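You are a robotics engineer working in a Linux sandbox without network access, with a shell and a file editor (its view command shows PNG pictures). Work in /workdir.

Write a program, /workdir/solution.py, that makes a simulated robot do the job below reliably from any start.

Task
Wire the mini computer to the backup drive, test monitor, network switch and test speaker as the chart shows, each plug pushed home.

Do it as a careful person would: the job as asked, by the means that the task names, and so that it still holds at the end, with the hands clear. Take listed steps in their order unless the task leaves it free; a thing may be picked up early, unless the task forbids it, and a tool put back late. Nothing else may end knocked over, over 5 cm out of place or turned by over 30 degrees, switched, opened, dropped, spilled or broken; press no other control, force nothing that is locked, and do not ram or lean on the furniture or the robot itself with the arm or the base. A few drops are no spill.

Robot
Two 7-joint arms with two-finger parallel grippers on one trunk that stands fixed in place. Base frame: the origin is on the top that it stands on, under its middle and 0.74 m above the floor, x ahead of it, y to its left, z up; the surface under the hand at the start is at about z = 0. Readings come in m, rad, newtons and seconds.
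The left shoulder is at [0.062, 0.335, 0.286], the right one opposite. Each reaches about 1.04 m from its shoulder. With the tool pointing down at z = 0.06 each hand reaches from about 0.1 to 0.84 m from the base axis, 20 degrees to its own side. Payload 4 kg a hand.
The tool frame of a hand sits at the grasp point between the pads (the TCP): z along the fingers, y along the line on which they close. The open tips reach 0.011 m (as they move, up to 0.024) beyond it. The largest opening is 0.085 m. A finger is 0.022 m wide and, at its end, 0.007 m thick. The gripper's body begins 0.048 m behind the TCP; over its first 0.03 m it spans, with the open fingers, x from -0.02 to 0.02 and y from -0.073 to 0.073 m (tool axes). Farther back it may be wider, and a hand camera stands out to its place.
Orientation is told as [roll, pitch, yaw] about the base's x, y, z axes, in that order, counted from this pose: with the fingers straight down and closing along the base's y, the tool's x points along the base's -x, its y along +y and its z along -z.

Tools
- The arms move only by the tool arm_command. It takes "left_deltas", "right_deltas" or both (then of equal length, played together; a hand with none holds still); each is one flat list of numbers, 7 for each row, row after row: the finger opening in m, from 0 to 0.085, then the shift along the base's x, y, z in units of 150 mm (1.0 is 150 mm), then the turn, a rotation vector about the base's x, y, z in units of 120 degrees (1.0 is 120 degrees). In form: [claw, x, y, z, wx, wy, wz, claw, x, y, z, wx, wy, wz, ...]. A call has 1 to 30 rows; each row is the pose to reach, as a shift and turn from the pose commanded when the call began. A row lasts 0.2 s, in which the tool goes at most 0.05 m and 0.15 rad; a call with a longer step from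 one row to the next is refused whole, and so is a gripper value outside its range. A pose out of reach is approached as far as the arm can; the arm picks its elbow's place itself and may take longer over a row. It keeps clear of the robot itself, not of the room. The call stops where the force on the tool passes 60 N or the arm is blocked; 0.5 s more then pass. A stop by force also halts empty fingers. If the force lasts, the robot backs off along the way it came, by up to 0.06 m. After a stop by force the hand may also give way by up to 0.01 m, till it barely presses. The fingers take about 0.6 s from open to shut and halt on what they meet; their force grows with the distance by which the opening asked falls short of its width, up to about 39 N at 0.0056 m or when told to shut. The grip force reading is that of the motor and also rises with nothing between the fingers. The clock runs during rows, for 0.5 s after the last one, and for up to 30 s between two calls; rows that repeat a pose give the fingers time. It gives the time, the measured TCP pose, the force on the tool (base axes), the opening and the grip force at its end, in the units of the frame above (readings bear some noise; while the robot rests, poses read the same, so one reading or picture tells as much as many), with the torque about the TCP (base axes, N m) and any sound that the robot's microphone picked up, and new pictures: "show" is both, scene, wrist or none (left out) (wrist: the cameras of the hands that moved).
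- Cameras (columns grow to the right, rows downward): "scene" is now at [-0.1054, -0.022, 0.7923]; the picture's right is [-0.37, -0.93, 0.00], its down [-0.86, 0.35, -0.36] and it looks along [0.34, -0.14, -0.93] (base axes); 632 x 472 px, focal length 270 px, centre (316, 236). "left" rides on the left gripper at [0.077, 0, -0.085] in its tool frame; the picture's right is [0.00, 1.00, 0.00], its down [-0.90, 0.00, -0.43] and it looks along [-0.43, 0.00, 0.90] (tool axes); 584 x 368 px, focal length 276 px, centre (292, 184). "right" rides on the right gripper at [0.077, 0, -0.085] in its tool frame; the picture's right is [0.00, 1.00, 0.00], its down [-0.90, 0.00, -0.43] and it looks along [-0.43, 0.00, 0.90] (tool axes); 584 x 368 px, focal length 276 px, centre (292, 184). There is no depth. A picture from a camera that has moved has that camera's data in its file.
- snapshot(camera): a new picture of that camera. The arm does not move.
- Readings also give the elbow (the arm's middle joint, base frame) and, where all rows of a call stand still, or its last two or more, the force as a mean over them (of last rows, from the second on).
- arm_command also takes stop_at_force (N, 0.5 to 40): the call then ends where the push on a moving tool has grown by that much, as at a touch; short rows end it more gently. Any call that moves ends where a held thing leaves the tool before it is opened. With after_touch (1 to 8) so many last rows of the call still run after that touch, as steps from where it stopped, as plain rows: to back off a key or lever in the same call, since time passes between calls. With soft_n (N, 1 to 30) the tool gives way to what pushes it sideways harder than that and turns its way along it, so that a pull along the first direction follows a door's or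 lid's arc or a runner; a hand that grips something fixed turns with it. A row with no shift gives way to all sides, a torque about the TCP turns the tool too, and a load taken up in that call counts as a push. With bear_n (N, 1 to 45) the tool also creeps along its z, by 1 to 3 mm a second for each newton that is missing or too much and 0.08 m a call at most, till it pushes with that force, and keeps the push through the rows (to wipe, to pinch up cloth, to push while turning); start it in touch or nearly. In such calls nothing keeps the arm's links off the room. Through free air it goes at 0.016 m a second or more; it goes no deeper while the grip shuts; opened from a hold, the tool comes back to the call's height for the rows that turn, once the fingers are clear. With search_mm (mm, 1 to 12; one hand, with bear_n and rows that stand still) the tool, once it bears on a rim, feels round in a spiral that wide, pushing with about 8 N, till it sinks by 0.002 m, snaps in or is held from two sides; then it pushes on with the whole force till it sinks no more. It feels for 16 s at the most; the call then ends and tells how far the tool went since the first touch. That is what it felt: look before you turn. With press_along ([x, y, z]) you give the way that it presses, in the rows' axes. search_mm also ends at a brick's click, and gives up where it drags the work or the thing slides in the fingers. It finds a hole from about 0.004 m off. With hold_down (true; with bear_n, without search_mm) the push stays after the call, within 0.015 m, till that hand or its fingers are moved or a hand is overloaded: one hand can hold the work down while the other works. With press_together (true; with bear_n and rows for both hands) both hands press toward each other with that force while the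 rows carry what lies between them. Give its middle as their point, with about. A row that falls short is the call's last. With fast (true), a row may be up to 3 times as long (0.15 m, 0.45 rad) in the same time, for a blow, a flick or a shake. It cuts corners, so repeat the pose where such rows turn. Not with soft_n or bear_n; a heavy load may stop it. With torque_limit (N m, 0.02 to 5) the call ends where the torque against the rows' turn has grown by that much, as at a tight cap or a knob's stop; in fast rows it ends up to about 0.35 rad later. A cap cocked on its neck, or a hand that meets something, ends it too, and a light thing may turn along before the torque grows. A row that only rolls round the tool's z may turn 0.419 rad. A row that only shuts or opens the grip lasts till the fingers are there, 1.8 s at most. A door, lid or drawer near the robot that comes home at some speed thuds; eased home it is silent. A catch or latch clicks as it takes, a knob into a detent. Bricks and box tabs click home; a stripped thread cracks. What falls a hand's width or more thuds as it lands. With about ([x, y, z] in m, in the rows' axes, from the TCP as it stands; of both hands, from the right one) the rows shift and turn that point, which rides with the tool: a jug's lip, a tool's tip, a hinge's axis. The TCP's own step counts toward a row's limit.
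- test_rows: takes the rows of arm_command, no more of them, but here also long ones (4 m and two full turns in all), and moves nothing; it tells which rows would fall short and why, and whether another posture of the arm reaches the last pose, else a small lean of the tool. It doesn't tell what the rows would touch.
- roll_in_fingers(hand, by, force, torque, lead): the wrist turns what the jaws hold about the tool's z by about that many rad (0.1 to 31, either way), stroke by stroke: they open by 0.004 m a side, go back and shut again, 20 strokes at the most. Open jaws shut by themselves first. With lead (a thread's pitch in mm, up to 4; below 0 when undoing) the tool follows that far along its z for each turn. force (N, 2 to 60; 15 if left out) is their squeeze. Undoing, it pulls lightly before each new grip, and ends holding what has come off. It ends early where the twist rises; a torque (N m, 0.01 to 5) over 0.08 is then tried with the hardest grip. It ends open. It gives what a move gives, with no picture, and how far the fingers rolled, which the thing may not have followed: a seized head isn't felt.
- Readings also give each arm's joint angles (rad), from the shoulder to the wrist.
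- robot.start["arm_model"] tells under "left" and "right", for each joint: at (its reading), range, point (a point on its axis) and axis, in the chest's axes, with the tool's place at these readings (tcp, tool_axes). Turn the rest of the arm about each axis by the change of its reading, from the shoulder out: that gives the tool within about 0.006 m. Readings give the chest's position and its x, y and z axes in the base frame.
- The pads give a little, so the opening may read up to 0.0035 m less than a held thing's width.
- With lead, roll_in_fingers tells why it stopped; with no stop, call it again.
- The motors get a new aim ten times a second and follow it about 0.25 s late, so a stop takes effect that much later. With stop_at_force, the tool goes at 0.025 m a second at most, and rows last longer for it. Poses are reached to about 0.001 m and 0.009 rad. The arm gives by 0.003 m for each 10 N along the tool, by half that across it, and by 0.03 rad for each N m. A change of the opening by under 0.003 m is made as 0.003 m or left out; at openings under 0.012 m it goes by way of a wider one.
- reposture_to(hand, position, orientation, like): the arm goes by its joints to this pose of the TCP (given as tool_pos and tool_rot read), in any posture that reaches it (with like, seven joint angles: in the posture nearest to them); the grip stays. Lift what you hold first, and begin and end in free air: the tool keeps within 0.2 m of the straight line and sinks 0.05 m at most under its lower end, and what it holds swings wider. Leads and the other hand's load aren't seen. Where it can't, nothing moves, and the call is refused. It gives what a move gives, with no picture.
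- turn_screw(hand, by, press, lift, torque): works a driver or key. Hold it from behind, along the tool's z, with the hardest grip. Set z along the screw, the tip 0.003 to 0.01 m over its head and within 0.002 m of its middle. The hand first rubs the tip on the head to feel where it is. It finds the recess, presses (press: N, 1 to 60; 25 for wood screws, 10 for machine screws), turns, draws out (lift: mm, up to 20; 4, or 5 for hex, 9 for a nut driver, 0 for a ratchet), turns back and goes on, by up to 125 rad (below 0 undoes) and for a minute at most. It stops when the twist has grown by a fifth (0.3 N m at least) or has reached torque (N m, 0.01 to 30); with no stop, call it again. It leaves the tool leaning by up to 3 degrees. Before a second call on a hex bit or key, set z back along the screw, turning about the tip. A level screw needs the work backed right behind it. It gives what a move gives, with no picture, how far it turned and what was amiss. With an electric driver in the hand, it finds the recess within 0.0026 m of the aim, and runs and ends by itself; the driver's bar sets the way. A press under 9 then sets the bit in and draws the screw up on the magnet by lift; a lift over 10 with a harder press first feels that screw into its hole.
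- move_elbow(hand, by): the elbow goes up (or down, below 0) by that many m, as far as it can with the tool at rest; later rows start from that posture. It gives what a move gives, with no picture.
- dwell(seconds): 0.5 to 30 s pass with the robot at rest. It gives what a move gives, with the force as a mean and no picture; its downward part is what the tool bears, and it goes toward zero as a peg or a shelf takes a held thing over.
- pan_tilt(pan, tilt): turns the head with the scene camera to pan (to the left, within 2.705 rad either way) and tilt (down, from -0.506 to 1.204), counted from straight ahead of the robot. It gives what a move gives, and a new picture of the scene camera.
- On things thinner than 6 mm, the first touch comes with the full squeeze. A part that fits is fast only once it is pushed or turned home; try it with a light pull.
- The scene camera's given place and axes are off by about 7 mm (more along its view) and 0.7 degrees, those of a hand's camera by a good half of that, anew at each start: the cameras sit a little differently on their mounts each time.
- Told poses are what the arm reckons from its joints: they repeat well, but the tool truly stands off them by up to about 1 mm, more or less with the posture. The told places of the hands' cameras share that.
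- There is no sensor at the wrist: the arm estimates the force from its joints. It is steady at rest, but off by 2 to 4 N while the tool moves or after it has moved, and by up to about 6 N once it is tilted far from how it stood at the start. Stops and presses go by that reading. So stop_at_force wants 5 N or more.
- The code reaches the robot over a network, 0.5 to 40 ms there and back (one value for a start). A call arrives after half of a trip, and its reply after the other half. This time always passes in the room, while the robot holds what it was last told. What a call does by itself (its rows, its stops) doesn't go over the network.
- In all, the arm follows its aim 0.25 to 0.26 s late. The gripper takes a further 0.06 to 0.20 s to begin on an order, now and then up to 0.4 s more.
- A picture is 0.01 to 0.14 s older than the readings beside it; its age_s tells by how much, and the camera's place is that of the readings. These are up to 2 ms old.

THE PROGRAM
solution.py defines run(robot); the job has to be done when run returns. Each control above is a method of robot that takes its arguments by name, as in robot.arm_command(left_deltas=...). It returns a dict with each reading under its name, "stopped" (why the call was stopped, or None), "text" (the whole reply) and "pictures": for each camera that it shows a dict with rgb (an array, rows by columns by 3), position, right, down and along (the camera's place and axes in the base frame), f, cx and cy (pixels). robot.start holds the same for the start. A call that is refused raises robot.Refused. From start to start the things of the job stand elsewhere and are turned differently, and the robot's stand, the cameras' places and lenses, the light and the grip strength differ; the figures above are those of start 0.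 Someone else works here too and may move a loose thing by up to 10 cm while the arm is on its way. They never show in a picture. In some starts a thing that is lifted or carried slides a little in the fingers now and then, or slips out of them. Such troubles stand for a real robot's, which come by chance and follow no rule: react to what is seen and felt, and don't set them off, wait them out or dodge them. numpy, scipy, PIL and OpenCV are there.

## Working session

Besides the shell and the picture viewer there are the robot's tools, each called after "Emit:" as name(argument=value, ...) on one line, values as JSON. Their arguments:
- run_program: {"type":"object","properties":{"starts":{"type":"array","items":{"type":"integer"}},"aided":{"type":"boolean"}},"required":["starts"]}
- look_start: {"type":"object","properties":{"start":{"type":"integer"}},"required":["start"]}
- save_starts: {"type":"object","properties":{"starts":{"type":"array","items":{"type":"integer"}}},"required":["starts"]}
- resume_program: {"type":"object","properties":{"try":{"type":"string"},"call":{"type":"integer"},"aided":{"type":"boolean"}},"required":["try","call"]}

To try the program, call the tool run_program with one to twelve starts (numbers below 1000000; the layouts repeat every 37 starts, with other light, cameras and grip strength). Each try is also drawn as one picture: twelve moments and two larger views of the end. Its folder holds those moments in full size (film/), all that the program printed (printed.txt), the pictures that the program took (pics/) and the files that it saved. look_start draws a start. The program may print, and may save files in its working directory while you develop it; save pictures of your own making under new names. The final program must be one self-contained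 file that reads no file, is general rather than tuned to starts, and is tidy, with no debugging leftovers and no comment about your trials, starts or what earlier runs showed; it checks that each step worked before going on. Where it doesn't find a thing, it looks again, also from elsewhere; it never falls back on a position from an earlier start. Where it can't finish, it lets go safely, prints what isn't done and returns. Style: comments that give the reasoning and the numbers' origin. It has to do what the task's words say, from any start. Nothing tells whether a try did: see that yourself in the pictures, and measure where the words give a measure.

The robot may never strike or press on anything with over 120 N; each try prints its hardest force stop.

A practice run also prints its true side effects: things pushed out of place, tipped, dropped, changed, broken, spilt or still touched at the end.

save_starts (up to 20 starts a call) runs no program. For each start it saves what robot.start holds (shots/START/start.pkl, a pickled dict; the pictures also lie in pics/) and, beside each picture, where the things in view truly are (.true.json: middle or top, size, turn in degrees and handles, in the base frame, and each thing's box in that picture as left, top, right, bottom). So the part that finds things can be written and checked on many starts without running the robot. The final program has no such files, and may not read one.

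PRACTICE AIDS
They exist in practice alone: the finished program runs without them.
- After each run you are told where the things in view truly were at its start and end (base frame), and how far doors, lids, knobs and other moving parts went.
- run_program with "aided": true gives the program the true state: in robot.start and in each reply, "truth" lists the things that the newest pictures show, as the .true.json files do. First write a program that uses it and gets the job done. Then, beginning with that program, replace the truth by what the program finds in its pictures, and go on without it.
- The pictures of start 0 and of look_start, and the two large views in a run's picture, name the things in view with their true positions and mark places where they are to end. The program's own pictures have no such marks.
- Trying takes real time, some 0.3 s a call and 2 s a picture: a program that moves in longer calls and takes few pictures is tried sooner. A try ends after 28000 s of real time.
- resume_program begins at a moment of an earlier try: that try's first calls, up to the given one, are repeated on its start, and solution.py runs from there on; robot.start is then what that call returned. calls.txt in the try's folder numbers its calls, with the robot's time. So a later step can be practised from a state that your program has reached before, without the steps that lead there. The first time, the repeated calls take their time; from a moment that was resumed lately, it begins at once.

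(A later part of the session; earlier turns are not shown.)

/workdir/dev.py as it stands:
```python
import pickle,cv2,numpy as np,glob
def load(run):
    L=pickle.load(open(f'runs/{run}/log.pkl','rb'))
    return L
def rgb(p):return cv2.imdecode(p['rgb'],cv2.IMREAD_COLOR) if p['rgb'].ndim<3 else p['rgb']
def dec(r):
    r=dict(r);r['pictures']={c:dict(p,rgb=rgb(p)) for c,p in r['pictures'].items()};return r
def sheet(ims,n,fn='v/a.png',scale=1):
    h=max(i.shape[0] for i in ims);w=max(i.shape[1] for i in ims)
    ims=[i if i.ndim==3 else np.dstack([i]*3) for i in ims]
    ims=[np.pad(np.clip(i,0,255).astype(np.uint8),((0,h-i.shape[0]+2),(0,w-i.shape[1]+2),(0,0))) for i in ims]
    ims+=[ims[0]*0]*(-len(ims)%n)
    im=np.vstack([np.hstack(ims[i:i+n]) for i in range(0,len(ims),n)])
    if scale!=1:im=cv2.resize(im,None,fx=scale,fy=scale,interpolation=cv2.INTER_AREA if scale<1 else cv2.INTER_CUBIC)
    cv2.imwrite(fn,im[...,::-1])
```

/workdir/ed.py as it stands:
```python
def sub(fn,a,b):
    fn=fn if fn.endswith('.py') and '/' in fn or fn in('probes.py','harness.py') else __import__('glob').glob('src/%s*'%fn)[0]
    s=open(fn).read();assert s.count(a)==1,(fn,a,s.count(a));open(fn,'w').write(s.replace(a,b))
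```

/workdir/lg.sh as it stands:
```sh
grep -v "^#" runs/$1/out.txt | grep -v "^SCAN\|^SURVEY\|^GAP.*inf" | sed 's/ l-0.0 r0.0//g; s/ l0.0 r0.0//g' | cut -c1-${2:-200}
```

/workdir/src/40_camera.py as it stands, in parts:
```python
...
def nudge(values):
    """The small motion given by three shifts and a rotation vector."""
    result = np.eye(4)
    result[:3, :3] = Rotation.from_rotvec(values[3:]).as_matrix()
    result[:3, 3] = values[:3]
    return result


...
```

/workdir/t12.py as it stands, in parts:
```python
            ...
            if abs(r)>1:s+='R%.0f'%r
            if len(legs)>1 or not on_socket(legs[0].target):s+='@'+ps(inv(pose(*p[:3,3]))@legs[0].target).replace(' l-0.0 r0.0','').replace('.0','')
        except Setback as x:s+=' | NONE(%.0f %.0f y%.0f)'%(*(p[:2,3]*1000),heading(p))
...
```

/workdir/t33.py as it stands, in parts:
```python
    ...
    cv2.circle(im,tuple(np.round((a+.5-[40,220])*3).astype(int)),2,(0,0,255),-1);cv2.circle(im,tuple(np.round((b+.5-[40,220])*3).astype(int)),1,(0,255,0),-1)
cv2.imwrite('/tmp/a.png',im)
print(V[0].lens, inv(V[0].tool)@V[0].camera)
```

```bash
cd /workdir && python3 - <<'E'
from ed import sub
sub('40',"""    return told @ nudge(error) if np.mean(np.abs(fit.fun) < 2) > 0.85 else None
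""","""    # The right fit meets nine points in ten, a wrong one five. Glare that lasts through many views is borne.
    return told @ nudge(error) if np.mean(np.abs(fit.fun) < 2) > 0.89 - 0.02 * len(views) else None
""")
E
awk '/^#95 /{p=1} /^#275 /{p=0} p' runs/035_start1499/out.txt | sed 's/ l-0.0 r0.0//g; s/ l0.0 r0.0//g; s/ q \[[^]]*\] ey[-0-9.]*//' | cut -c1-230 | grep -v "^#.*F \[ *-\?[0-3]\.[0-9]* *-\?[0-3]\.[0-9]* *-\?[0-3]\.[0-9]*\] o85"
```

```text
#95 arm l t251 (371.9 -89.4 55.5 | y0.0 l4.7 r0.1) F [-15.8   1.8   2.1] o14.0 
#96 arm l t252 (372.7 -89.1 54.9 | y-0.4 l5.1 r0.0) F [-15.9   1.2   0.3] o14.0 
#97 arm l t252 (373.6 -89.5 55.1 | y0.1 l4.9 r0.0) F [-17.9   0.5   1.1] o14.0 
#98 arm l t253 (373.7 -89.5 55.2 | y0.0 l4.8 r0.1) F [-20.4   1.    1.1] o14.0 
#99 arm l t254 (373.8 -89.5 55.2 | y0.0 l4.6 r0.1) F [-22.8   1.    0.6] o14.0 
#100 arm l t254 (376.2 -89.4 55.0 | y-0.1 l4.6 r0.1) F [-22.4   1.1   0.2] o14.0  heard: snap
#101 arm l t255 (376.6 -89.4 55.0 | y-0.1 l4.7 r0.2) F [-25.8   1.6   1.1] o14.0 
PRESS [0.  0.7] SNAP peak 26 [ 0.6 -0.5 -0. ] [-26.   1.   2.] -13.7:-1 -11.1:-0 -9.6:0 -8.7:3 -7.7:4 -5.7:4 -5.3:6 -5.2:8 -4.5:10 -4.1:13 -4.1:16 -3.1:17 -2.3:19 -2.2:21 -2.2:23 0.2:23 0.6:26
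#102 arm l t256 (376.7 -89.4 54.8 | y0.0 l5.0 r0.1) F [-0.3 -0.5 -1. ] o14.0 
#103 arm l t258 (376.8 -89.4 54.9 | y0.0 l4.5 r0.1) F [ 1.  -0.1 -0.5] o21.9 
#104 arm l t268 (359.1 -17.2 269.7 | y-0.0 l4.5 r0.0) F [ 0.   0.8 -0.3] o21.9 
#105 rep l t270 (307.8 -39.5 269.6 | y-0.1 l-15.1 r-0.1) F [ 0.7  2.2 -1.4] o21.9 
SCAN {'w': ['(309 -36 y1)', '(304 84 y1)'], 'r': ['(301 14 y4)', '(287 327 y3)'], 'y': ['(263 -212 y-39)'], 'g': ['(260 51 y6)', '(300 -285 y11)']}
SCAN {'w': ['(304 84 y2)', '(309 -34 y4)'], 'r': ['(301 14 y3)', '(287 327 y3)'], 'y': ['(263 -212 y-39)'], 'g': ['(260 50 y6)', '(300 -285 y11)']}
SCAN {'w': ['(304 84 y1)', '(308 -34 y5)'], 'r': ['(301 14 y4)', '(287 327 y3)'], 'y': ['(263 -212 y-39)'], 'g': ['(260 51 y7)', '(300 -285 y11)']}
MOVE ('computer', 'OUT') 5.0 left (10, 0.015, 0.0052, 0.0035) (260 51 y7) (224 -19 y0)
#118 arm l t293 (240.9 48.4 160.1 | y6.8 l9.9 r0.0) F [0.8 2.3 1.2] o18.1 
#119 arm l t296 (241.2 48.2 89.9 | y6.8 l9.9 r0.0) F [ 1.9 -0.1  0.2] o18.1 PIC
#120 arm l t298 (239.6 49.0 60.3 | y6.8 l9.9 r0.0) F [1.6 0.7 0.3] o18.1 
#121 arm l t300 (240.2 48.6 30.2 | y6.8 l9.9 r0.0) F [0.7 1.2 0.4] o18.1 
#122 arm l t302 (240.2 48.6 30.2 | y6.8 l9.9 r0.0) F [0.8 1.2 0.5] o11.1 
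HELD (0.1 0.0 -0.1 | y-0.0 l0.1 r0.0) 
#123 arm l t308 (204.5 -18.8 99.1 | y0.1 l10.0 r-0.2) F [ 1.1  0.7 -0.4] o10.8 
#124 arm l t312 (204.5 -19.1 31.7 | y0.1 l10.1 r-0.2) F [0.8 0.1 2.7] o10.8 
#125 arm l t313 (204.5 -19.1 31.7 | y0.1 l10.0 r-0.2) F [0.9 0.  0.8] o10.8 
#126 arm l t314 (204.4 -19.1 31.7 | y0.1 l10.0 r-0.2) F [ 0.8 -0.1  0.4] o18.9 
#127 arm l t325 (239.3 32.0 269.7 | y0.2 l10.0 r-0.3) F [ 0.7  1.4 -0.7] o18.9 
#128 rep l t327 (308.0 -39.8 269.5 | y0.1 l-15.0 r0.2) F [0.3 2.6 0.1] o18.9 
SCAN {'w': ['(264 14 y1)', '(292 -81 y24)'], 'r': ['(307 16 y3)', '(287 327 y3)'], 'y': ['(266 -224 y-42)'], 'g': ['(224 -18 y-7)', '(301 -285 y15)']}
SCAN {'w': ['(264 8 y-2)', '(292 -81 y24)'], 'r': ['(306 15 y-1)', '(287 327 y3)'], 'y': ['(266 -224 y-42)'], 'g': ['(224 -19 y-9)', '(301 -285 y15)']}
#137 arm l t343 (212.1 -15.8 163.2 | y0.0 l-15.0 r-0.1) F [-0.5  1.8 -1. ] o85.3 
#138 arm l t344 (212.5 -15.8 163.6 | y0.2 l-15.0 r-0.2) F [-0.5  1.8 -1. ] o85.3 PIC
SCAN {'w': ['(266 11 y-0)', '(292 -81 y25)'], 'r': ['(277 15 y-178)', '(306 15 y-1)'], 'y': ['(266 -224 y-42)'], 'g': ['(225 -19 y-9)', '(301 -285 y15)']}
MOVE ('computer', 'OUT') 3.4 left (10, 0.015, 0.0052, 0.007) (225 -19 y-9) (199 -39 y0)
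#141 arm l t351 (205.2 -16.0 159.9 | y-8.7 l10.2 r0.1) F [1.4 1.8 0.4] o24.8 
#142 arm l t354 (205.7 -15.5 90.1 | y-8.7 l10.2 r0.0) F [ 0.6  0.6 -0.4] o24.8 PIC
#143 arm l t356 (205.3 -15.1 59.7 | y-8.7 l10.1 r0.0) F [ 0.4  1.  -0.7] o24.8 
#144 arm l t358 (205.6 -15.2 30.1 | y-8.7 l10.1 r0.0) F [ 1.3  0.8 -0.4] o24.8 
#145 arm l t360 (205.6 -15.2 30.3 | y-8.7 l10.1 r0.0) F [1.  1.  0.3] o11.1 
HELD (-0.2 0.0 -0.3 | y-0.0 l-0.1 r0.0) 
#146 arm l t365 (179.9 -39.0 99.3 | y-0.0 l10.2 r0.0) F [-1.2  0.8  0. ] o11.1 
#147 arm l t368 (179.9 -38.5 30.7 | y0.0 l10.2 r0.1) F [ 1.5  0.2 -0.2] o11.1 
#148 arm l t369 (179.8 -38.4 30.7 | y-0.0 l10.2 r0.0) F [ 1.5  0.3 -0.4] o11.1 
#149 arm l t370 (179.9 -38.4 30.7 | y-0.0 l10.2 r0.0) F [ 1.6  0.2 -0.2] o18.9 
#150 arm l t381 (221.9 18.2 270.2 | y0.1 l10.2 r-0.1) F [-0.1  0.3  0.4] o18.9 
#151 rep l t384 (307.8 -39.9 270.5 | y-0.2 l-14.9 r0.0) F [ 0.9  2.7 -1.8] o18.9 
#152 arm l t385 (301.8 -121.1 163.7 | y-0.2 l-15.0 r0.2) F [-0.7  2.2 -0.8] o84.8 
#153 arm l t386 (302.6 -121.3 163.2 | y-0.1 l-15.0 r0.0) F [ 0.   2.1 -0.9] o84.8 PIC
SCAN {'w': ['(264 16 y1)', '(293 -82 y22)'], 'r': ['(306 16 y3)', '(277 15 y-178)'], 'y': ['(266 -226 y-42)'], 'g': ['(211 -12 y1)', '(302 -286 y16)']}
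#154 arm l t389 (307.7 -39.5 270.2 | y-0.1 l-14.9 r-0.1) F [ 0.7  0.9 -1.1] o84.8 
#155 rep l t391 (307.6 128.9 270.1 | y-0.1 l-14.7 r-0.1) F [ 1.4  1.4 -1.2] o84.8 
#156 arm l t392 (302.2 119.1 163.4 | y-0.1 l-15.1 r0.1) F [ 0.8  2.  -0.2] o84.8 
#157 arm l t393 (302.3 119.2 163.7 | y-0.1 l-15.0 r0.0) F [ 0.7  2.  -0.3] o84.8 PIC
SCAN {'w': ['(263 9 y-2)', '(293 -82 y22)'], 'r': ['(306 15 y-1)', '(277 15 y-178)'], 'y': ['(266 -226 y-42)'], 'g': ['(210 -12 y-1)', '(302 -286 y16)']}
#158 arm l t396 (307.8 128.1 270.6 | y0.0 l-14.8 r-0.1) F [ 0.   1.5 -1.1] o84.8 
#159 rep l t397 (301.9 55.7 269.9 | y-0.1 l-15.0 r0.1) F [ 0.4  1.2 -1.2] o84.8 
#160 arm l t399 (294.4 15.4 163.4 | y-0.1 l-15.0 r0.1) F [ 0.6  1.7 -0.9] o84.8 
#161 arm l t400 (294.4 15.5 163.8 | y-0.1 l-15.0 r0.0) F [ 0.6  1.8 -1. ] o84.8 PIC
SCAN {'w': ['(293 -82 y23)', '(264 12 y-0)'], 'r': ['(306 16 y2)'], 'y': ['(266 -226 y-42)'], 'g': ['(211 -12 y-0)', '(302 -286 y16)']}
#162 arm l t402 (302.2 55.4 270.1 | y0.0 l-14.9 r-0.1) F [ 1.2  3.2 -1.1] o84.8 
#163 rep l t404 (301.1 -152.8 269.4 | y-0.2 l-15.0 r-15.0) F [ 1.1  2.4 -1.8] o84.8 
#164 arm l t406 (294.2 -282.2 161.3 | y-0.2 l-15.0 r-15.1) F [ 0.7  1.7 -2.9] o84.8 
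#165 arm l t408 (292.9 -282.5 158.2 | y-0.2 l-15.0 r-15.1) F [ 0.3  1.6 -2.2] o84.8 PIC
SCAN {'w': ['(293 -82 y23)', '(264 12 y-0)'], 'r': ['(306 16 y2)'], 'y': ['(266 -226 y-41)'], 'g': ['(302 -286 y17)', '(211 -12 y-0)']}
#166 arm l t410 (301.1 -151.8 270.3 | y-0.2 l-14.9 r-15.2) F [ 0.6  1.9 -2.1] o84.8 
#167 rep l t412 (301.6 -34.8 270.5 | y-0.0 l-15.2 r-0.3) F [1.3 2.9 0. ] o84.8 
#168 arm l t413 (293.1 -114.8 162.6 | y-0.2 l-15.0 r0.2) F [-0.6  2.  -1.5] o84.8 
#169 arm l t414 (293.4 -114.6 163.3 | y-0.1 l-14.9 r0.1) F [-0.6  1.9 -1.5] o84.8 PIC
SCAN {'w': ['(265 16 y1)', '(293 -82 y22)'], 'r': ['(306 16 y2)'], 'y': ['(266 -226 y-42)'], 'g': ['(210 -11 y1)', '(302 -285 y16)']}
#170 arm l t418 (300.8 -34.9 270.4 | y0.0 l-14.8 r-0.1) F [ 0.2  2.1 -0.5] o84.8 
#171 rep l t419 (301.7 112.4 270.0 | y-0.1 l-14.9 r0.0) F [ 0.4  3.1 -0.3] o84.8 
#172 arm l t420 (292.9 94.7 162.9 | y-0.2 l-15.1 r0.2) F [ 0.4  2.3 -2.4] o84.8 
#173 arm l t421 (292.9 95.0 163.6 | y-0.1 l-14.9 r0.1) F [ 0.4  2.1 -2.3] o84.8 PIC
SCAN {'w': ['(265 10 y-2)', '(293 -82 y22)'], 'r': ['(306 15 y0)'], 'y': ['(266 -226 y-42)'], 'g': ['(210 -11 y-1)', '(302 -285 y16)']}
#174 arm l t424 (301.3 112.3 270.9 | y-0.1 l-14.7 r-0.1) F [-0.6  1.5 -2.4] o84.8 
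#175 rep l t425 (300.8 229.5 270.3 | y0.0 l-14.9 r14.7) F [0.4 3.6 0.3] o84.8 
#176 arm l t426 (293.3 262.7 159.8 | y0.0 l-15.1 r15.0) F [1.2 3.1 0.5] o84.8 
#177 arm l t427 (293.1 262.9 158.1 | y-0.0 l-14.9 r15.0) F [1.  3.1 0.1] o84.8 PIC
SCAN {'w': ['(265 10 y-2)', '(293 -82 y22)'], 'r': ['(288 327 y3)', '(306 15 y0)'], 'y': ['(266 -226 y-42)'], 'g': ['(210 -11 y-1)', '(302 -285 y16)']}
MOVE ('computer', 'VIDEO') 1.5 left (0, 0.015, 0.001, 0.007) (306 15 y0) (249 101 y0)
#178 arm l t430 (301.3 228.8 270.1 | y0.0 l-14.8 r14.9) F [1.  1.1 0.2] o84.8 
#179 rep l t432 (299.4 54.8 270.4 | y0.4 l0.2 r0.3) F [-0.7  2.2 -0.6] o84.8 
#180 arm l t434 (291.0 15.4 160.3 | y0.4 l0.1 r-0.1) F [ 0.   2.2 -0.1] o35.1 
#181 arm l t437 (291.2 15.4 85.0 | y0.4 l0.1 r-0.1) F [-0.8  1.1 -0.4] o35.1 PIC
#182 arm l t439 (291.5 15.4 54.7 | y1.5) F [ 1.1  1.1 -0.1] o35.1 
#183 arm l t441 (291.7 15.4 24.7 | y1.5) F [1.1 1.  0.3] o35.1 
#184 arm l t443 (291.7 15.3 24.8 | y2.0) F [0.6 1.2 0.4] o20.8 
HELD (-0.2 0.0 0.2 | y-0.0) 
#185 arm l t450 (234.0 100.7 93.9 | y-0.0 l0.1 r-0.2) F [-0.3 -0.6 -1.7] o20.8 
#186 arm l t454 (234.0 101.4 25.4 | y-0.0 l-0.0 r-0.1) F [0.8 1.4 0.4] o20.8 
#187 arm l t455 (234.0 101.4 25.4 | y-0.0 l0.1 r-0.2) F [1.  1.6 0.6] o20.8 
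#188 arm l t456 (234.0 101.4 25.4 | y-0.0 l0.1 r-0.2) F [1.  1.8 0.6] o28.9 
#189 arm l t467 (259.8 116.2 270.4 | y-0.0 l0.1 r-0.2) F [ 0.  -0.3 -0.7] o28.9 
#190 rep l t469 (307.8 -40.2 269.7 | y-0.1 l-14.9 r0.0) F [-0.8  2.4 -1.4] o28.9 
SCAN {'w': ['(263 25 y9)', '(293 -83 y20)'], 'r': ['(288 327 y3)', '(249 101 y0)'], 'y': ['(266 -226 y-42)'], 'g': ['(211 -12 y0)', '(302 -286 y17)']}
#193 arm l t474 (307.7 -39.0 270.5 | y-0.1 l-15.0 r-0.1) F [ 0.9  1.7 -1. ] o85.3 
SCAN {'w': ['(264 27 y12)', '(293 -83 y20)'], 'r': ['(248 102 y4)', '(288 327 y3)'], 'y': ['(266 -226 y-42)'], 'g': ['(210 -12 y-1)', '(302 -286 y17)']}
#197 arm l t481 (307.0 128.9 270.1 | y-0.1 l-14.7 r-0.2) F [ 0.   2.4 -1. ] o85.3 
SCAN {'w': ['(262 26 y11)', '(293 -82 y21)'], 'r': ['(248 102 y4)', '(288 327 y3)'], 'y': ['(266 -226 y-42)'], 'g': ['(212 -11 y1)', '(302 -286 y17)']}
MOVE ('computer', 'OUT') 3.1 left (10, 0.015, 0.0052, 0.007) (212 -11 y1) (349 -19 y0)
#203 arm l t493 (191.6 -11.7 160.3 | y0.9 l10.1 r0.2) F [1.2 1.3 0.8] o24.8 
#204 arm l t497 (192.0 -11.0 90.3 | y0.9 l10.1 r0.2) F [ 1.3  0.9 -0.2] o24.8 PIC
#205 arm l t499 (191.0 -11.3 60.0 | y0.4 l10.0 r0.2) F [-0.6  0.4  0.2] o24.8 
#206 arm l t501 (191.8 -11.6 29.8 | y0.4 l10.0 r0.2) F [ 1.2  0.5 -0.7] o24.8 
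#207 arm l t502 (191.8 -11.5 29.9 | y0.4 l10.0 r0.2) F [ 1.2  0.9 -0.4] o10.8 
HELD (-0.4 0.0 0.1 | y-0.0) 
#208 arm l t512 (329.7 -18.9 99.2 | y-0.0 l10.0 r0.2) F [ 0.3  1.6 -0.8] o10.8 
#209 arm l t515 (329.6 -18.5 30.1 | y-0.0 l10.0 r0.2) F [1.3 2.  0. ] o10.8 
#210 arm l t516 (329.6 -18.5 30.1 | y-0.0 l10.0 r0.2) F [ 1.3  2.1 -0.1] o10.8 
#211 arm l t518 (329.6 -18.5 30.0 | y-0.0 l10.0 r0.2) F [1.3 2.1 0.1] o18.9 
#212 arm l t528 (326.5 32.4 269.9 | y-0.0 l10.0 r0.1) F [ 1.2  0.3 -0.7] o18.9 
#213 rep l t530 (307.5 -40.4 269.7 | y-0.1 l-14.9 r0.0) F [ 0.8  1.8 -0.9] o18.9 
SCAN {'w': ['(259 27 y12)', '(294 -83 y19)'], 'r': ['(248 102 y4)', '(288 327 y3)'], 'y': ['(266 -231 y-42)'], 'g': ['(303 -286 y18)', '(346 -24 y-23)']}
#218 arm l t539 (302.4 119.0 162.7 | y-0.2 l-15.2 r0.0) F [-0.1  4.3 -0.3] o85.3 
#219 arm l t540 (302.2 119.0 163.5 | y-0.2 l-15.0 r-0.1) F [-0.4  4.6 -0.1] o85.3 PIC
SCAN {'w': ['(259 29 y15)', '(294 -83 y19)'], 'r': ['(248 102 y4)', '(288 327 y3)'], 'y': ['(266 -231 y-42)'], 'g': ['(345 -24 y-23)', '(303 -286 y18)']}
SURVEY computer (398.9 -0.9 0.0 | y0.1)
GAP ('computer', 'USB 2') inf 
SCAN {'w': ['(259 27 y13)', '(294 -83 y19)'], 'r': ['(248 102 y4)', '(288 327 y3)'], 'y': ['(266 -231 y-43)'], 'g': ['(347 -23 y-20)', '(303 -286 y18)']}
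PLAN ('computer', 'USB 2') left ((10, 0.015, 0.0052, 0.007), '(294 -83 y19)', '(273.8 -58.9 5.5 | y-0.0)', 0) ((5, 0.02, 0.001, 0.007), '(274 -59 y0)', '(398.8 61.1 36.0 | y0.1)', 0) cpu 51
#230 arm l t566 (275.3 -89.8 159.2 | y19.4 l10.2 r0.3) F [0.3 1.4 0.7] o30.8 
#231 arm l t570 (275.7 -89.0 90.4 | y19.3 l10.1 r0.1) F [0.  1.5 1.2] o30.8 PIC
#232 arm l t571 (275.1 -89.3 60.1 | y18.8 l10.1 r0.2) F [0.8 1.4 0.2] o30.8 
#233 arm l t573 (274.6 -89.4 30.1 | y18.8 l10.1 r0.2) F [0.6 0.2 0.5] o30.8 
#234 arm l t575 (274.7 -89.4 30.1 | y18.3 l10.1 r0.2) F [0.9 0.4 0.8] o16.7 
HELD (0.0 0.0 -0.1 | y-0.0 l-0.1 r0.0) 
#235 arm l t580 (254.7 -58.9 99.3 | y0.2 l10.1 r-0.1) F [-1.   1.  -0.4] o16.7 
#236 arm l t583 (254.3 -58.7 30.4 | y0.2 l10.1 r0.0) F [0.8 1.7 0.9] o16.7 
#237 arm l t585 (254.4 -58.7 30.6 | y0.2 l10.1 r-0.1) F [0.9 1.5 1.1] o20.8 
#238 arm l t586 (252.3 -58.6 25.5 | y0.1 l5.1 r0.0) F [-0.2  1.6  0.7] o20.8 PIC
SHIFT 0.0 PITCH 0.0
#239 arm l t587 (252.3 -58.5 25.5 | y0.1 l5.1 r0.0) F [-0.1  1.7  0.6] o20.8 
#240 arm l t588 (252.3 -58.6 25.6 | y0.1 l5.1 r0.0) F [0.  1.4 0.6] o17.3 
HELD (-0.3 0.0 -0.1 | y-0.0 l-0.1 r0.0) 
#241 arm l t600 (352.7 59.4 56.7 | y-0.1 l5.1 r-0.3) F [ 0.2 -3.3  1.3] o17.5 PIC
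CARRIED 
SHIFT -1.2 PITCH -5.0
#242 arm l t609 (252.5 -58.9 94.8 | y-0.1 l5.1 r-0.3) F [ 1.4  0.3 -0.2] o17.5 
#243 arm l t613 (252.3 -58.7 29.9 | y-0.1 l5.0 r-0.1) F [ 0.3  1.1 -0.3] o17.3  stopped in row 7 (left hand): the force on the tool changed by as much as was asked; the commanded pose now lies on the row's line, as far along as th
#244 arm l t614 (252.4 -58.9 29.9 | y-0.1 l5.0 r-0.1) F [ 0.4  1.1 -0.6] o17.3 
#245 arm l t615 (252.4 -58.9 29.9 | y-0.1 l5.0 r-0.1) F [ 0.3  1.1 -0.7] o25.9 
SETBACK the socket is no longer where it was
#246 arm l t626 (272.8 4.4 270.2 | y-0.1 l5.0 r-0.2) F [1.6 1.4 0.4] o25.9 
#247 rep l t628 (307.7 -39.9 269.9 | y-0.1 l-14.9 r0.1) F [-0.8  2.3 -0.5] o25.9 
#248 arm l t629 (302.7 -121.4 163.3 | y-0.1 l-15.1 r0.1) F [-0.2  3.  -0.5] o84.8 
#249 arm l t630 (302.3 -120.7 163.3 | y-0.0 l-15.1 r0.0) F [-0.4  2.8 -0.3] o84.8 PIC
SCAN {'w': ['(280 -67 y-12)', '(285 47 y-14)'], 'r': ['(248 102 y4)', '(288 327 y3)'], 'y': ['(233 16 y71)'], 'g': ['(312 -291 y-21)', '(367 52 y-12)']}
#250 arm l t634 (307.8 -39.2 269.5 | y0.1 l-15.0 r-0.2) F [ 1.   2.8 -0.8] o84.8 
#251 rep l t636 (308.1 128.6 270.0 | y-0.0 l-14.9 r-0.3) F [ 0.8  0.9 -0.4] o84.8 
#252 arm l t637 (301.3 119.0 163.6 | y-0.1 l-15.1 r-0.1) F [ 0.3  1.8 -0.4] o84.8 
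#253 arm l t638 (302.5 119.1 163.4 | y-0.1 l-15.0 r-0.2) F [ 0.5  2.2 -0.7] o84.8 PIC
SCAN {'w': ['(286 48 y-10)', '(280 -67 y-12)'], 'r': ['(248 102 y5)', '(288 327 y3)'], 'y': ['(234 8 y72)'], 'g': ['(373 49 y-14)', '(312 -291 y-21)']}
#254 arm l t640 (307.3 128.6 270.3 | y-0.0 l-14.8 r-0.3) F [ 0.5  2.7 -2.5] o84.8 
#255 rep l t643 (329.8 44.2 269.9 | y0.3 l20.0 r0.2) F [1.5 0.2 1.6] o84.8 
#256 arm l t644 (333.4 -1.1 159.7 | y0.2 l19.9 r0.3) F [0.  0.7 2.4] o84.8 
#257 arm l t646 (333.1 -0.5 131.0 | y0.2 l19.9 r0.2) F [ 0.2 -0.4  1.3] o84.8 PIC
SURVEY computer (389.7 16.7 0.0 | y-4.5)
GAP ('computer', 'USB 2') inf 
#258 arm l t649 (329.1 44.5 269.8 | y0.1 l20.1 r-0.1) F [ 1.3 -0.7  1.3] o84.8 
#259 rep l t651 (283.4 0.1 269.9 | y-0.1 l-14.9 r-0.2) F [-0.9  2.9 -1.3] o84.8 
#260 arm l t653 (268.5 -63.6 163.5 | y-0.1 l-15.0 r0.0) F [-0.3  2.5 -0.2] o84.8 
#261 arm l t654 (268.5 -63.7 163.7 | y-0.2 l-14.9 r-0.2) F [-0.2  2.1 -0.3] o84.8 PIC
SCAN {'w': ['(285 47 y-13)', '(281 -65 y1)'], 'r': ['(249 102 y6)', '(288 327 y3)'], 'y': ['(234 14 y73)'], 'g': ['(373 49 y-14)', '(312 -291 y-21)']}
MOVE ('computer', 'USB 2') 14.4 right (0, 0.055, 0.001, 0.0035) (281 -65 y1) (176 154 y-21)
PLAN ('computer', 'USB 2') right ((0, 0.055, 0.001, 0.0035), '(263 31 y-21)', '(176.3 154.3 5.5 | y-21.0)', 0) cpu 60
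#262 arm l t660 (284.1 0.6 270.6 | y-0.0 l-14.9 r-0.3) F [-0.6  2.7 -2.2] o84.8 
#263 rep l t662 (480.1 280.2 620.4 | y26.4 l39.4 r-24.0) F [ 0.7 -0.1  3.6] o84.8 
#265 arm r t676 (211.1 50.3 159.1 | y-20.9 l0.1 r-0.3) F [ 0.6  0.5 -0.3] o23.5 
#266 arm r t680 (211.6 50.2 85.5 | y-20.9 l-0.0 r-0.1) F [ 1.5  0.2 -1. ] o23.5 PIC
#267 arm r t682 (211.5 50.2 55.3 | y-20.9 l-0.0 r-0.1) F [ 0.5  0.2 -0.5] o23.5 
#268 arm r t684 (212.0 50.9 27.9 | y-20.8 l-0.0 r0.1) F [ 0.4 -0.8  5.7] o23.5 
#269 arm r t686 (211.8 50.9 27.9 | y-20.8 l-0.0 r0.4) F [ 1.6 -0.1  5.8] o0.0 
#270 arm r t687 (211.6 50.3 39.9 | y-20.8 l-0.0 r0.2) F [ 0.5  0.7 -1.3] o0.0 
#271 arm r t688 (211.5 50.3 39.6 | y-20.8 l-0.0 r0.1) F [ 0.4  1.  -1.2] o0.0 
#272 arm r t690 (211.5 50.3 39.6 | y-20.8 l-0.0 r0.1) F [ 0.3  0.8 -1.1] o24.8 
SETBACK the fingers did not shut on the plug alone
#273 arm r t700 (244.1 -9.6 269.7 | y-20.9 l0.0 r0.2) F [ 0.8  0.8 -0.8] o24.8 
#274 rep r t703 (301.3 -117.2 269.8 | y0.0 l-14.8 r-0.1) F [ 0.8  1.3 -0.4] o24.8 
```

```bash
cd /workdir && ls runs/035_start1499 runs/035_start1499/film | head -40; cat > t35.py <<'E'
import sys
from dev import *
run=sys.argv[1];ns=[int(a) for a in sys.argv[3:]]
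L=load(run);ims=[]
for n in ns:
    e=next(e for e in L if e[0]>=n and e[3]['pictures'])
    im=rgb(list(e[3]['pictures'].values())[0]).copy()
    cv2.putText(im,str(e[0]),(5,20),0,.7,(255,0,255),2);ims.append(im)
sheet(ims,int(sys.argv[2]),'/tmp/a.png')
E
python3 t35.py 035_start1499 3 107 111 119 130 134 138 142 192 204 215 219 226
```

```text
runs/035_start1499:
calls.txt
film
film.png
log.pkl
out.txt
pics
printed.txt
solution.py

runs/035_start1499/film:
00_0s.png
01_114s.png
02_188s.png
03_370s.png
04_749s.png
05_1037s.png
06_1432s.png
07_1761s.png
08_2406s.png
09_3299s.png
10_3658s.png
11_4168s.png
```

View /tmp/a.png

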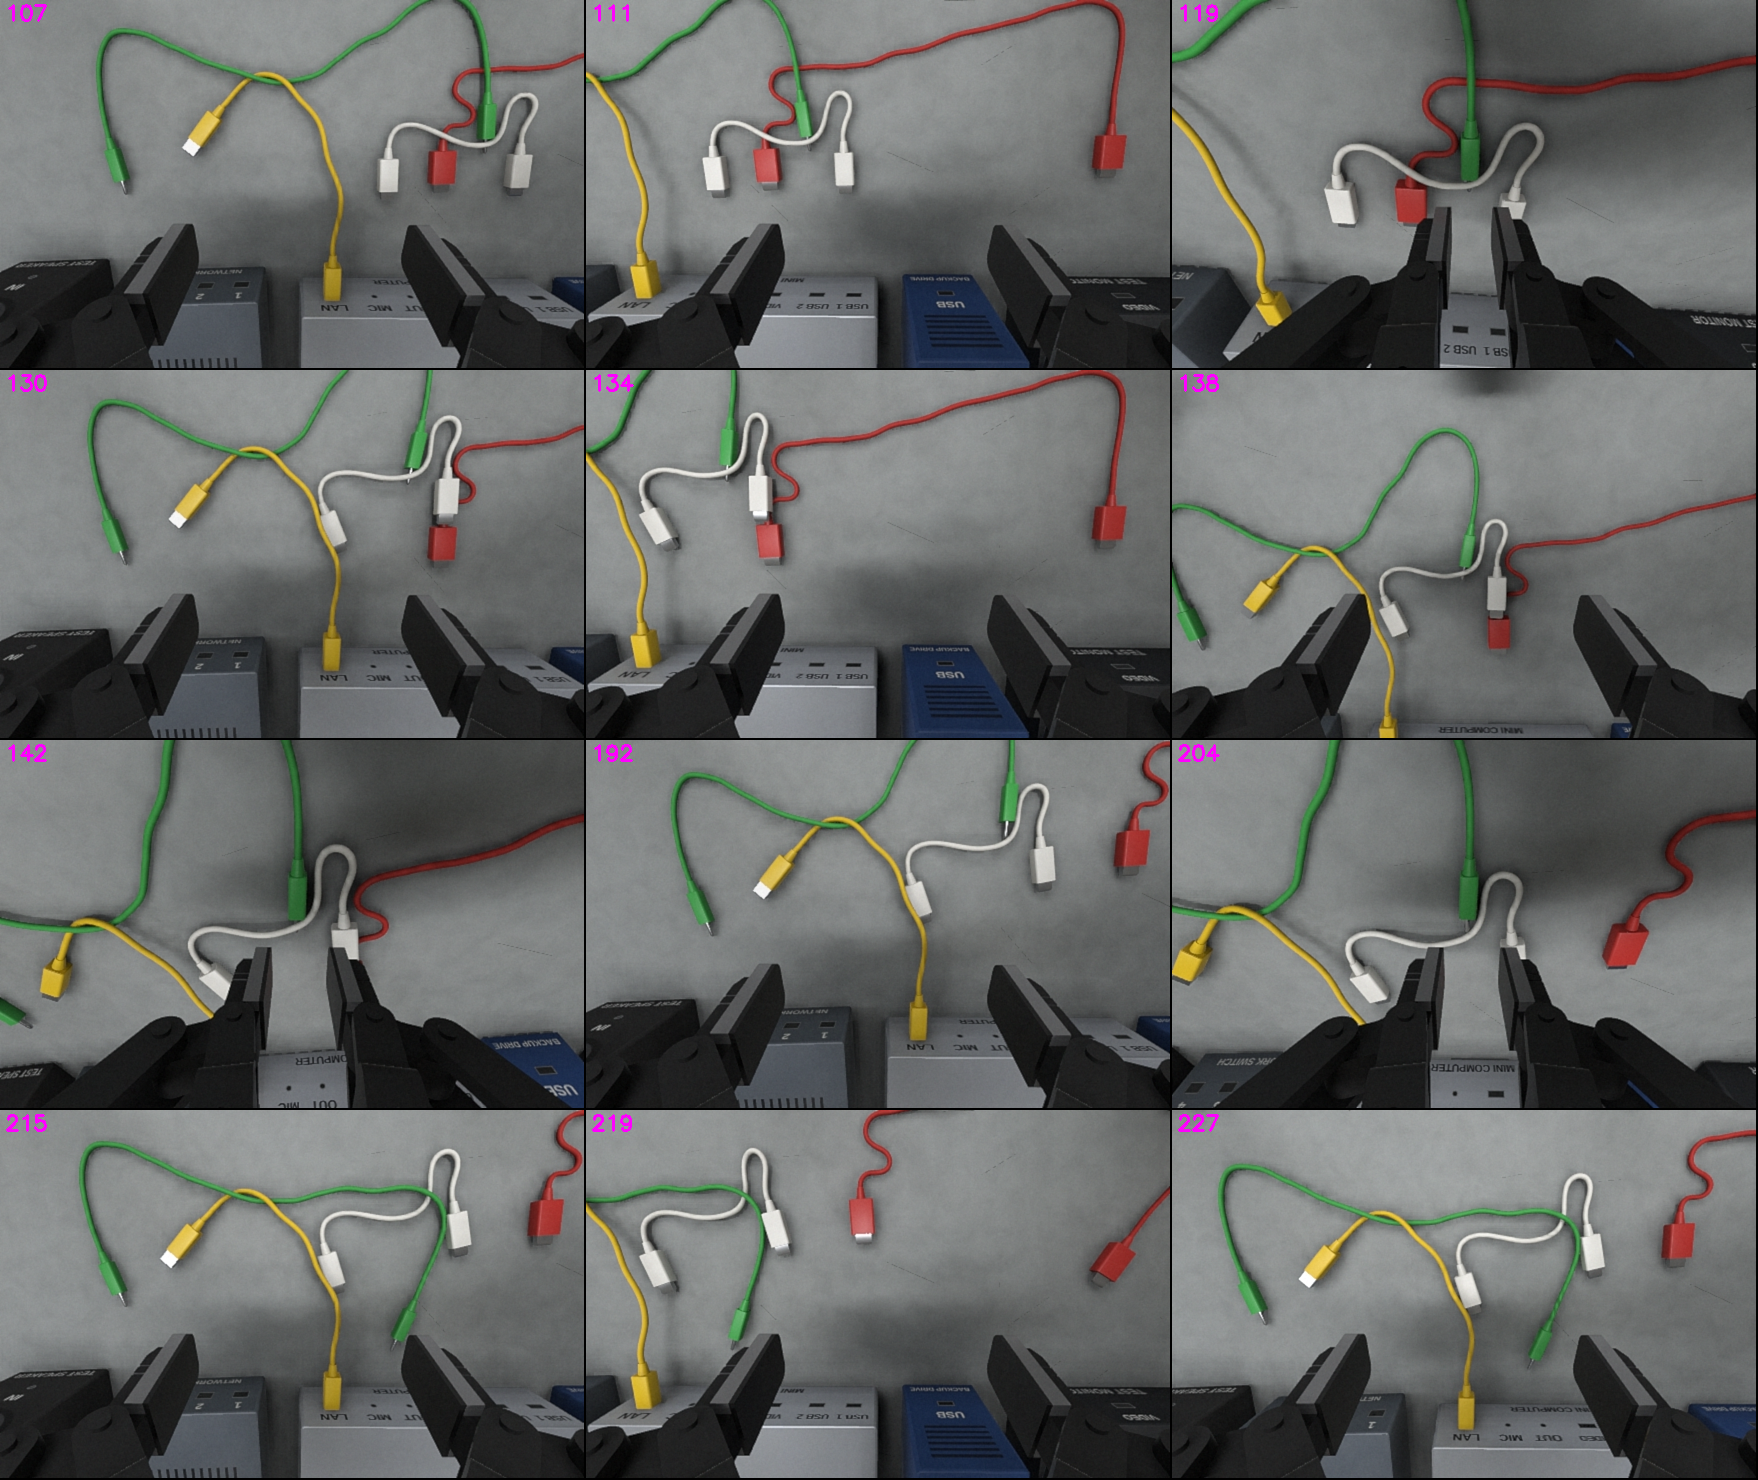

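```bash
cd /workdir && python3 t35.py 035_start1499 3 231 238 241 249 253 261 266 276 292 300 315 340
```

```text
(no output)
```

View /tmp/a.png

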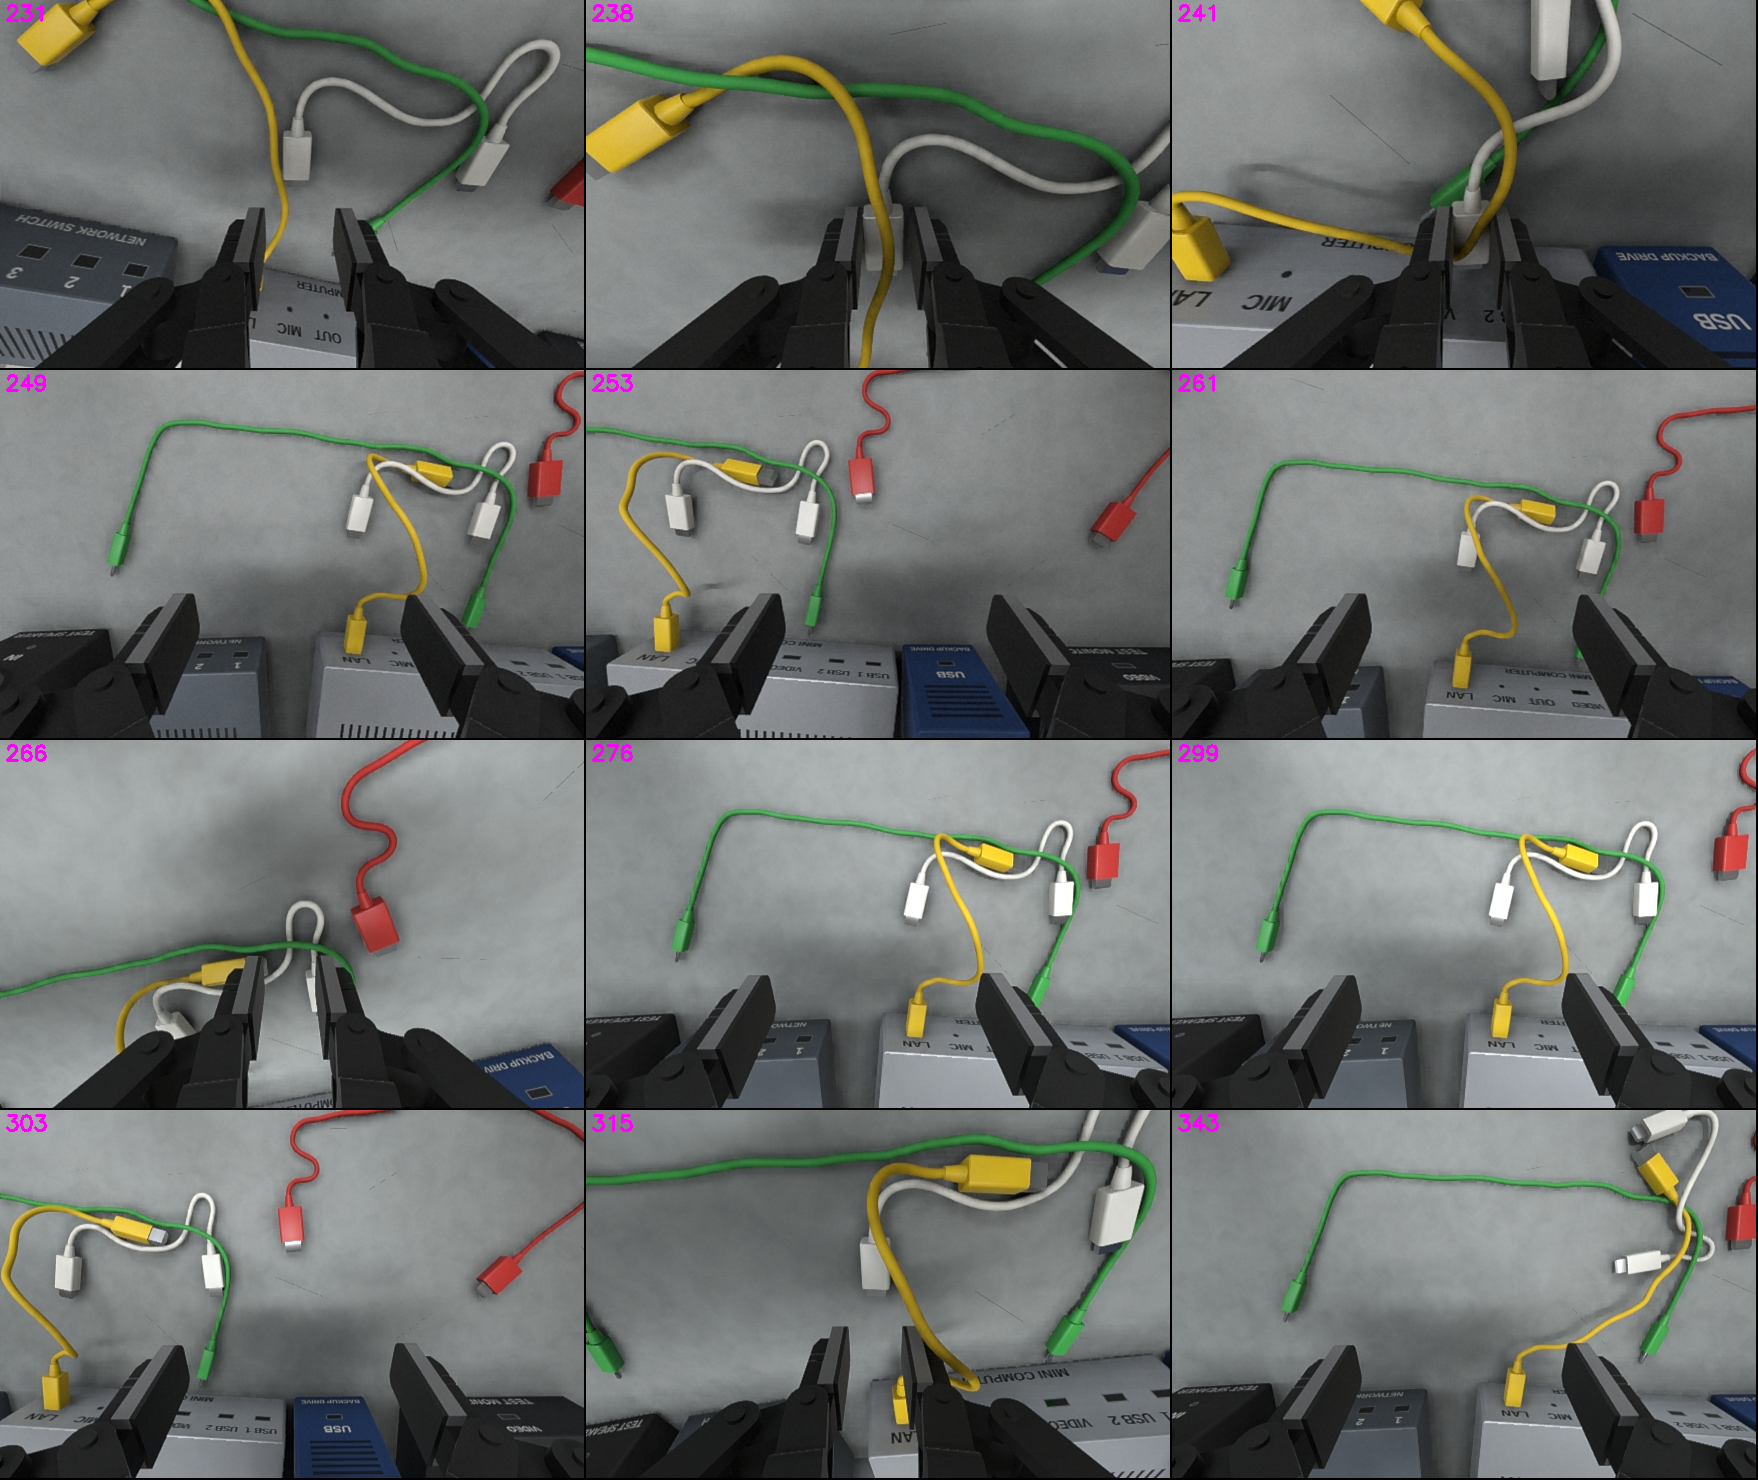

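```bash
cd /workdir && awk '/^#908 /{p=1} /^#935 /{p=0} /^#986 /{p=1} /^#1003 /{p=0} p' runs/035_start1499/out.txt | sed 's/ l-0.0 r0.0//g; s/ l0.0 r0.0//g; s/ q \[[^]]*\] ey[-0-9.]*//' | cut -c1-150; python3 t35.py 035_start1499 3 385 456 537 605 695 905 912 995 1090
```

```text
#908 arm l t2211 (293.3 -282.8 159.4 | y-0.0 l-15.1 r-14.9) F [ 0.4  2.1 -0.9] o84.8 
#909 arm l t2213 (293.5 -282.8 158.1 | y-0.0 l-15.0 r-15.0) F [0.3 2.1 0. ] o84.8 PIC
SCAN {'w': ['(381 58 y-7)'], 'r': [], 'y': [], 'g': ['(301 -278 y-41)', '(386 128 y-4)']}
MOVE ('computer', 'OUT') 1.3 left (10, 0.055, 0.001, 0.007) (386 128 y-4) (314 -1 y-3)
PLAN ('computer', 'OUT') left ((10, 0.055, 0.001, 0.007), '(387 128 y-3)', '(314.4 -1.2 5.5 | y-3.2)', 0) cpu 151
#910 arm l t2217 (301.3 -153.4 270.3 | y-0.0 l-15.0 r-15.0) F [ 0.3  3.  -1. ] o84.8 
#911 rep l t2220 (326.0 136.8 270.5 | y-3.0 l10.0 r-0.2) F [0.9 1.3 0.5] o84.8 
#912 arm l t2221 (327.9 131.2 160.0 | y-3.1 l9.8 r-0.3) F [1.7 0.9 1.2] o25.1 
#913 arm l t2225 (327.6 130.9 85.9 | y-3.1 l9.8 r-0.3) F [-0.2  0.8  1.7] o25.1 PIC
#914 arm l t2227 (328.2 130.9 55.6 | y-3.1 l9.8 r-0.3) F [ 0.1 -0.2  2.2] o25.1 
#915 arm l t2229 (327.9 131.2 25.9 | y-3.1 l9.8 r-0.3) F [-0.9 -0.1  0.9] o25.1 
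#916 arm l t2230 (327.9 131.2 25.9 | y-3.1 l10.1 r0.1) F [-1.6 -0.3  1. ] o3.5 
HELD (0.2 0.0 -0.1 | y-0.0 l-0.1 r0.0) 
#917 arm l t2238 (257.5 4.8 39.7 | y-2.7 l10.2 r0.5) F [6.2 6.  2.1] o3.5 
#918 arm l t2239 (258.7 4.8 26.7 | y-2.6 l10.3 r0.4) F [5.8 6.6 3.3] o3.5 
#919 arm l t2240 (259.6 5.6 26.6 | y-2.3 l10.5 r0.7) F [3.2 4.2 2.1] o3.5 
#920 arm l t2242 (260.4 6.6 26.3 | y-2.1 l10.6 r1.0) F [2.6 4.1 1.7] o19.2 
#921 arm l t2246 (261.8 9.1 110.4 | y-2.4 l10.5 r1.3) F [ 4.4  3.4 -0.4] o18.9  stopped in row 5 (left hand): the force on the tool changed by as much
#922 arm l t2248 (257.5 4.4 75.5 | y-2.4 l10.4 r0.6) F [1.9 4.6 1. ] o18.9 
#923 arm l t2250 (243.1 26.1 74.6 | y-2.1 l10.7 r0.2) F [5.8 1.9 0.4] o18.4  stopped in row 3 (left hand): the force on the tool changed by as much as
#924 arm l t2252 (257.4 6.5 74.9 | y-2.9 l10.2 r0.4) F [3.  4.  0.3] o18.9 
#925 arm l t2254 (251.7 0.1 74.1 | y-2.6 l10.3 r1.0) F [ 2.6  4.8 -0.9] o19.7  stopped in row 2 (left hand): the force on the tool changed by as much 
#926 arm l t2255 (257.9 2.7 76.7 | y-2.7 l10.0 r-0.1) F [0.5 3.  0.1] o19.2 
SETBACK the left arm cannot rise
#927 arm l t2258 (262.5 7.8 116.8 | y-2.2 l10.4 r0.7) F [4.  2.9 0.5] o18.9  stopped in row 4 (left hand): the force on the tool changed by as much as
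#928 arm l t2260 (257.7 3.7 75.4 | y-2.9 l10.4 r0.1) F [1.3 2.7 0.9] o18.9 
#929 arm l t2262 (242.3 27.9 75.2 | y-1.9 l10.5 r0.1) F [5.5 2.5 1.5] o18.4  stopped in row 3 (left hand): the force on the tool changed by as much as
#930 arm l t2264 (258.1 5.1 74.2 | y-3.0 l10.1 r0.6) F [2.4 3.9 0.7] o18.4 
#931 arm l t2266 (251.1 -3.6 73.3 | y-2.4 l10.6 r0.9) F [4.1 2.8 0.1] o19.7  stopped in row 2 (left hand): the force on the tool changed by as much as
#932 arm l t2266 (256.9 3.4 76.6 | y-3.0 l9.9 r0.0) F [1.7 0.5 0.4] o19.2 
SETBACK the left arm cannot rise
#933 arm l t2269 (261.7 7.3 114.4 | y-2.6 l10.3 r0.7) F [ 4.9  4.1 -1.3] o18.9  stopped in row 4 (left hand): the force on the tool changed by as much
#934 arm l t2272 (257.0 4.4 76.2 | y-2.8 l10.3 r0.2) F [2.6 3.4 0.2] o18.9 
#986 arm l t2375 (257.4 4.3 76.1 | y-3.0 l10.0 r0.2) F [1.1 0.6 0.3] o18.9 
SETBACK the left arm cannot rise
#987 arm l t2378 (262.0 7.6 117.4 | y-2.4 l10.6 r0.5) F [ 3.9  2.  -2.2] o18.9  stopped in row 4 (left hand): the force on the tool changed by as much
#988 arm l t2380 (257.2 4.3 75.4 | y-2.6 l10.0 r0.3) F [ 1.6  3.2 -0.1] o18.4 
#989 arm l t2383 (237.9 32.1 75.3 | y-2.0 l10.5 r0.4) F [5.2 1.3 1.6] o18.4  stopped in row 3 (left hand): the force on the tool changed by as much as
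#990 arm l t2384 (256.9 5.4 74.8 | y-2.7 l10.3 r0.5) F [1.8 2.3 1.3] o18.4 
#991 arm l t2386 (250.3 -1.3 74.2 | y-2.3 l10.1 r1.0) F [3.  4.6 0.7] o19.2  stopped in row 2 (left hand): the force on the tool changed by as much as
#992 arm l t2387 (258.4 3.0 75.7 | y-2.8 l10.4 r-0.2) F [1.4 3.7 0.6] o18.9 
SETBACK the left arm cannot rise
#993 arm l t2391 (263.1 7.1 127.9 | y-2.4 l10.9 r0.6) F [ 3.7  3.5 -0.7] o18.9  stopped in row 5 (left hand): the force on the tool changed by as much
#994 arm l t2393 (256.5 3.8 74.8 | y-2.5 l10.2 r0.5) F [ 1.2  2.8 -0.4] o18.4 
#995 arm l t2406 (227.2 103.4 270.8 | y-2.4 l10.3 r0.3) F [0.4 0.9 1.3] o18.9  heard: pop
#996 rep l t2409 (300.4 -27.4 269.6 | y-0.0 l-15.2 r0.2) F [ 0.5  1.4 -0.9] o18.9 
#997 arm l t2411 (293.7 -103.7 163.4 | y0.0 l-15.1 r0.3) F [0.4 2.3 0.2] o85.3 
#998 arm l t2412 (293.5 -103.2 163.7 | y0.1 l-15.1 r0.2) F [ 0.   2.9 -0.2] o85.3 PIC
SCAN {'w': ['(381 58 y-7)'], 'r': [], 'y': [], 'g': ['(317 4 y-3)', '(306 -272 y12)']}
#999 arm l t2415 (301.5 -27.9 269.2 | y0.1 l-15.1 r0.2) F [ 0.1  3.8 -0.8] o85.3 
#1000 rep l t2417 (301.1 140.4 269.4 | y0.1 l-15.0 r-0.2) F [0.4 1.4 0.3] o85.3 
#1001 arm l t2419 (292.5 136.4 163.5 | y-0.1 l-15.1 r-0.1) F [-0.2  3.8 -0.9] o85.3 
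#1002 arm l t2420 (292.6 136.4 163.8 | y0.1 l-15.1 r-0.2) F [-0.2  3.9 -0.9] o85.3 PIC
SCAN {'w': ['(379 60 y-6)'], 'r': [], 'y': [], 'g': ['(317 3 y-4)', '(306 -272 y12)']}
```

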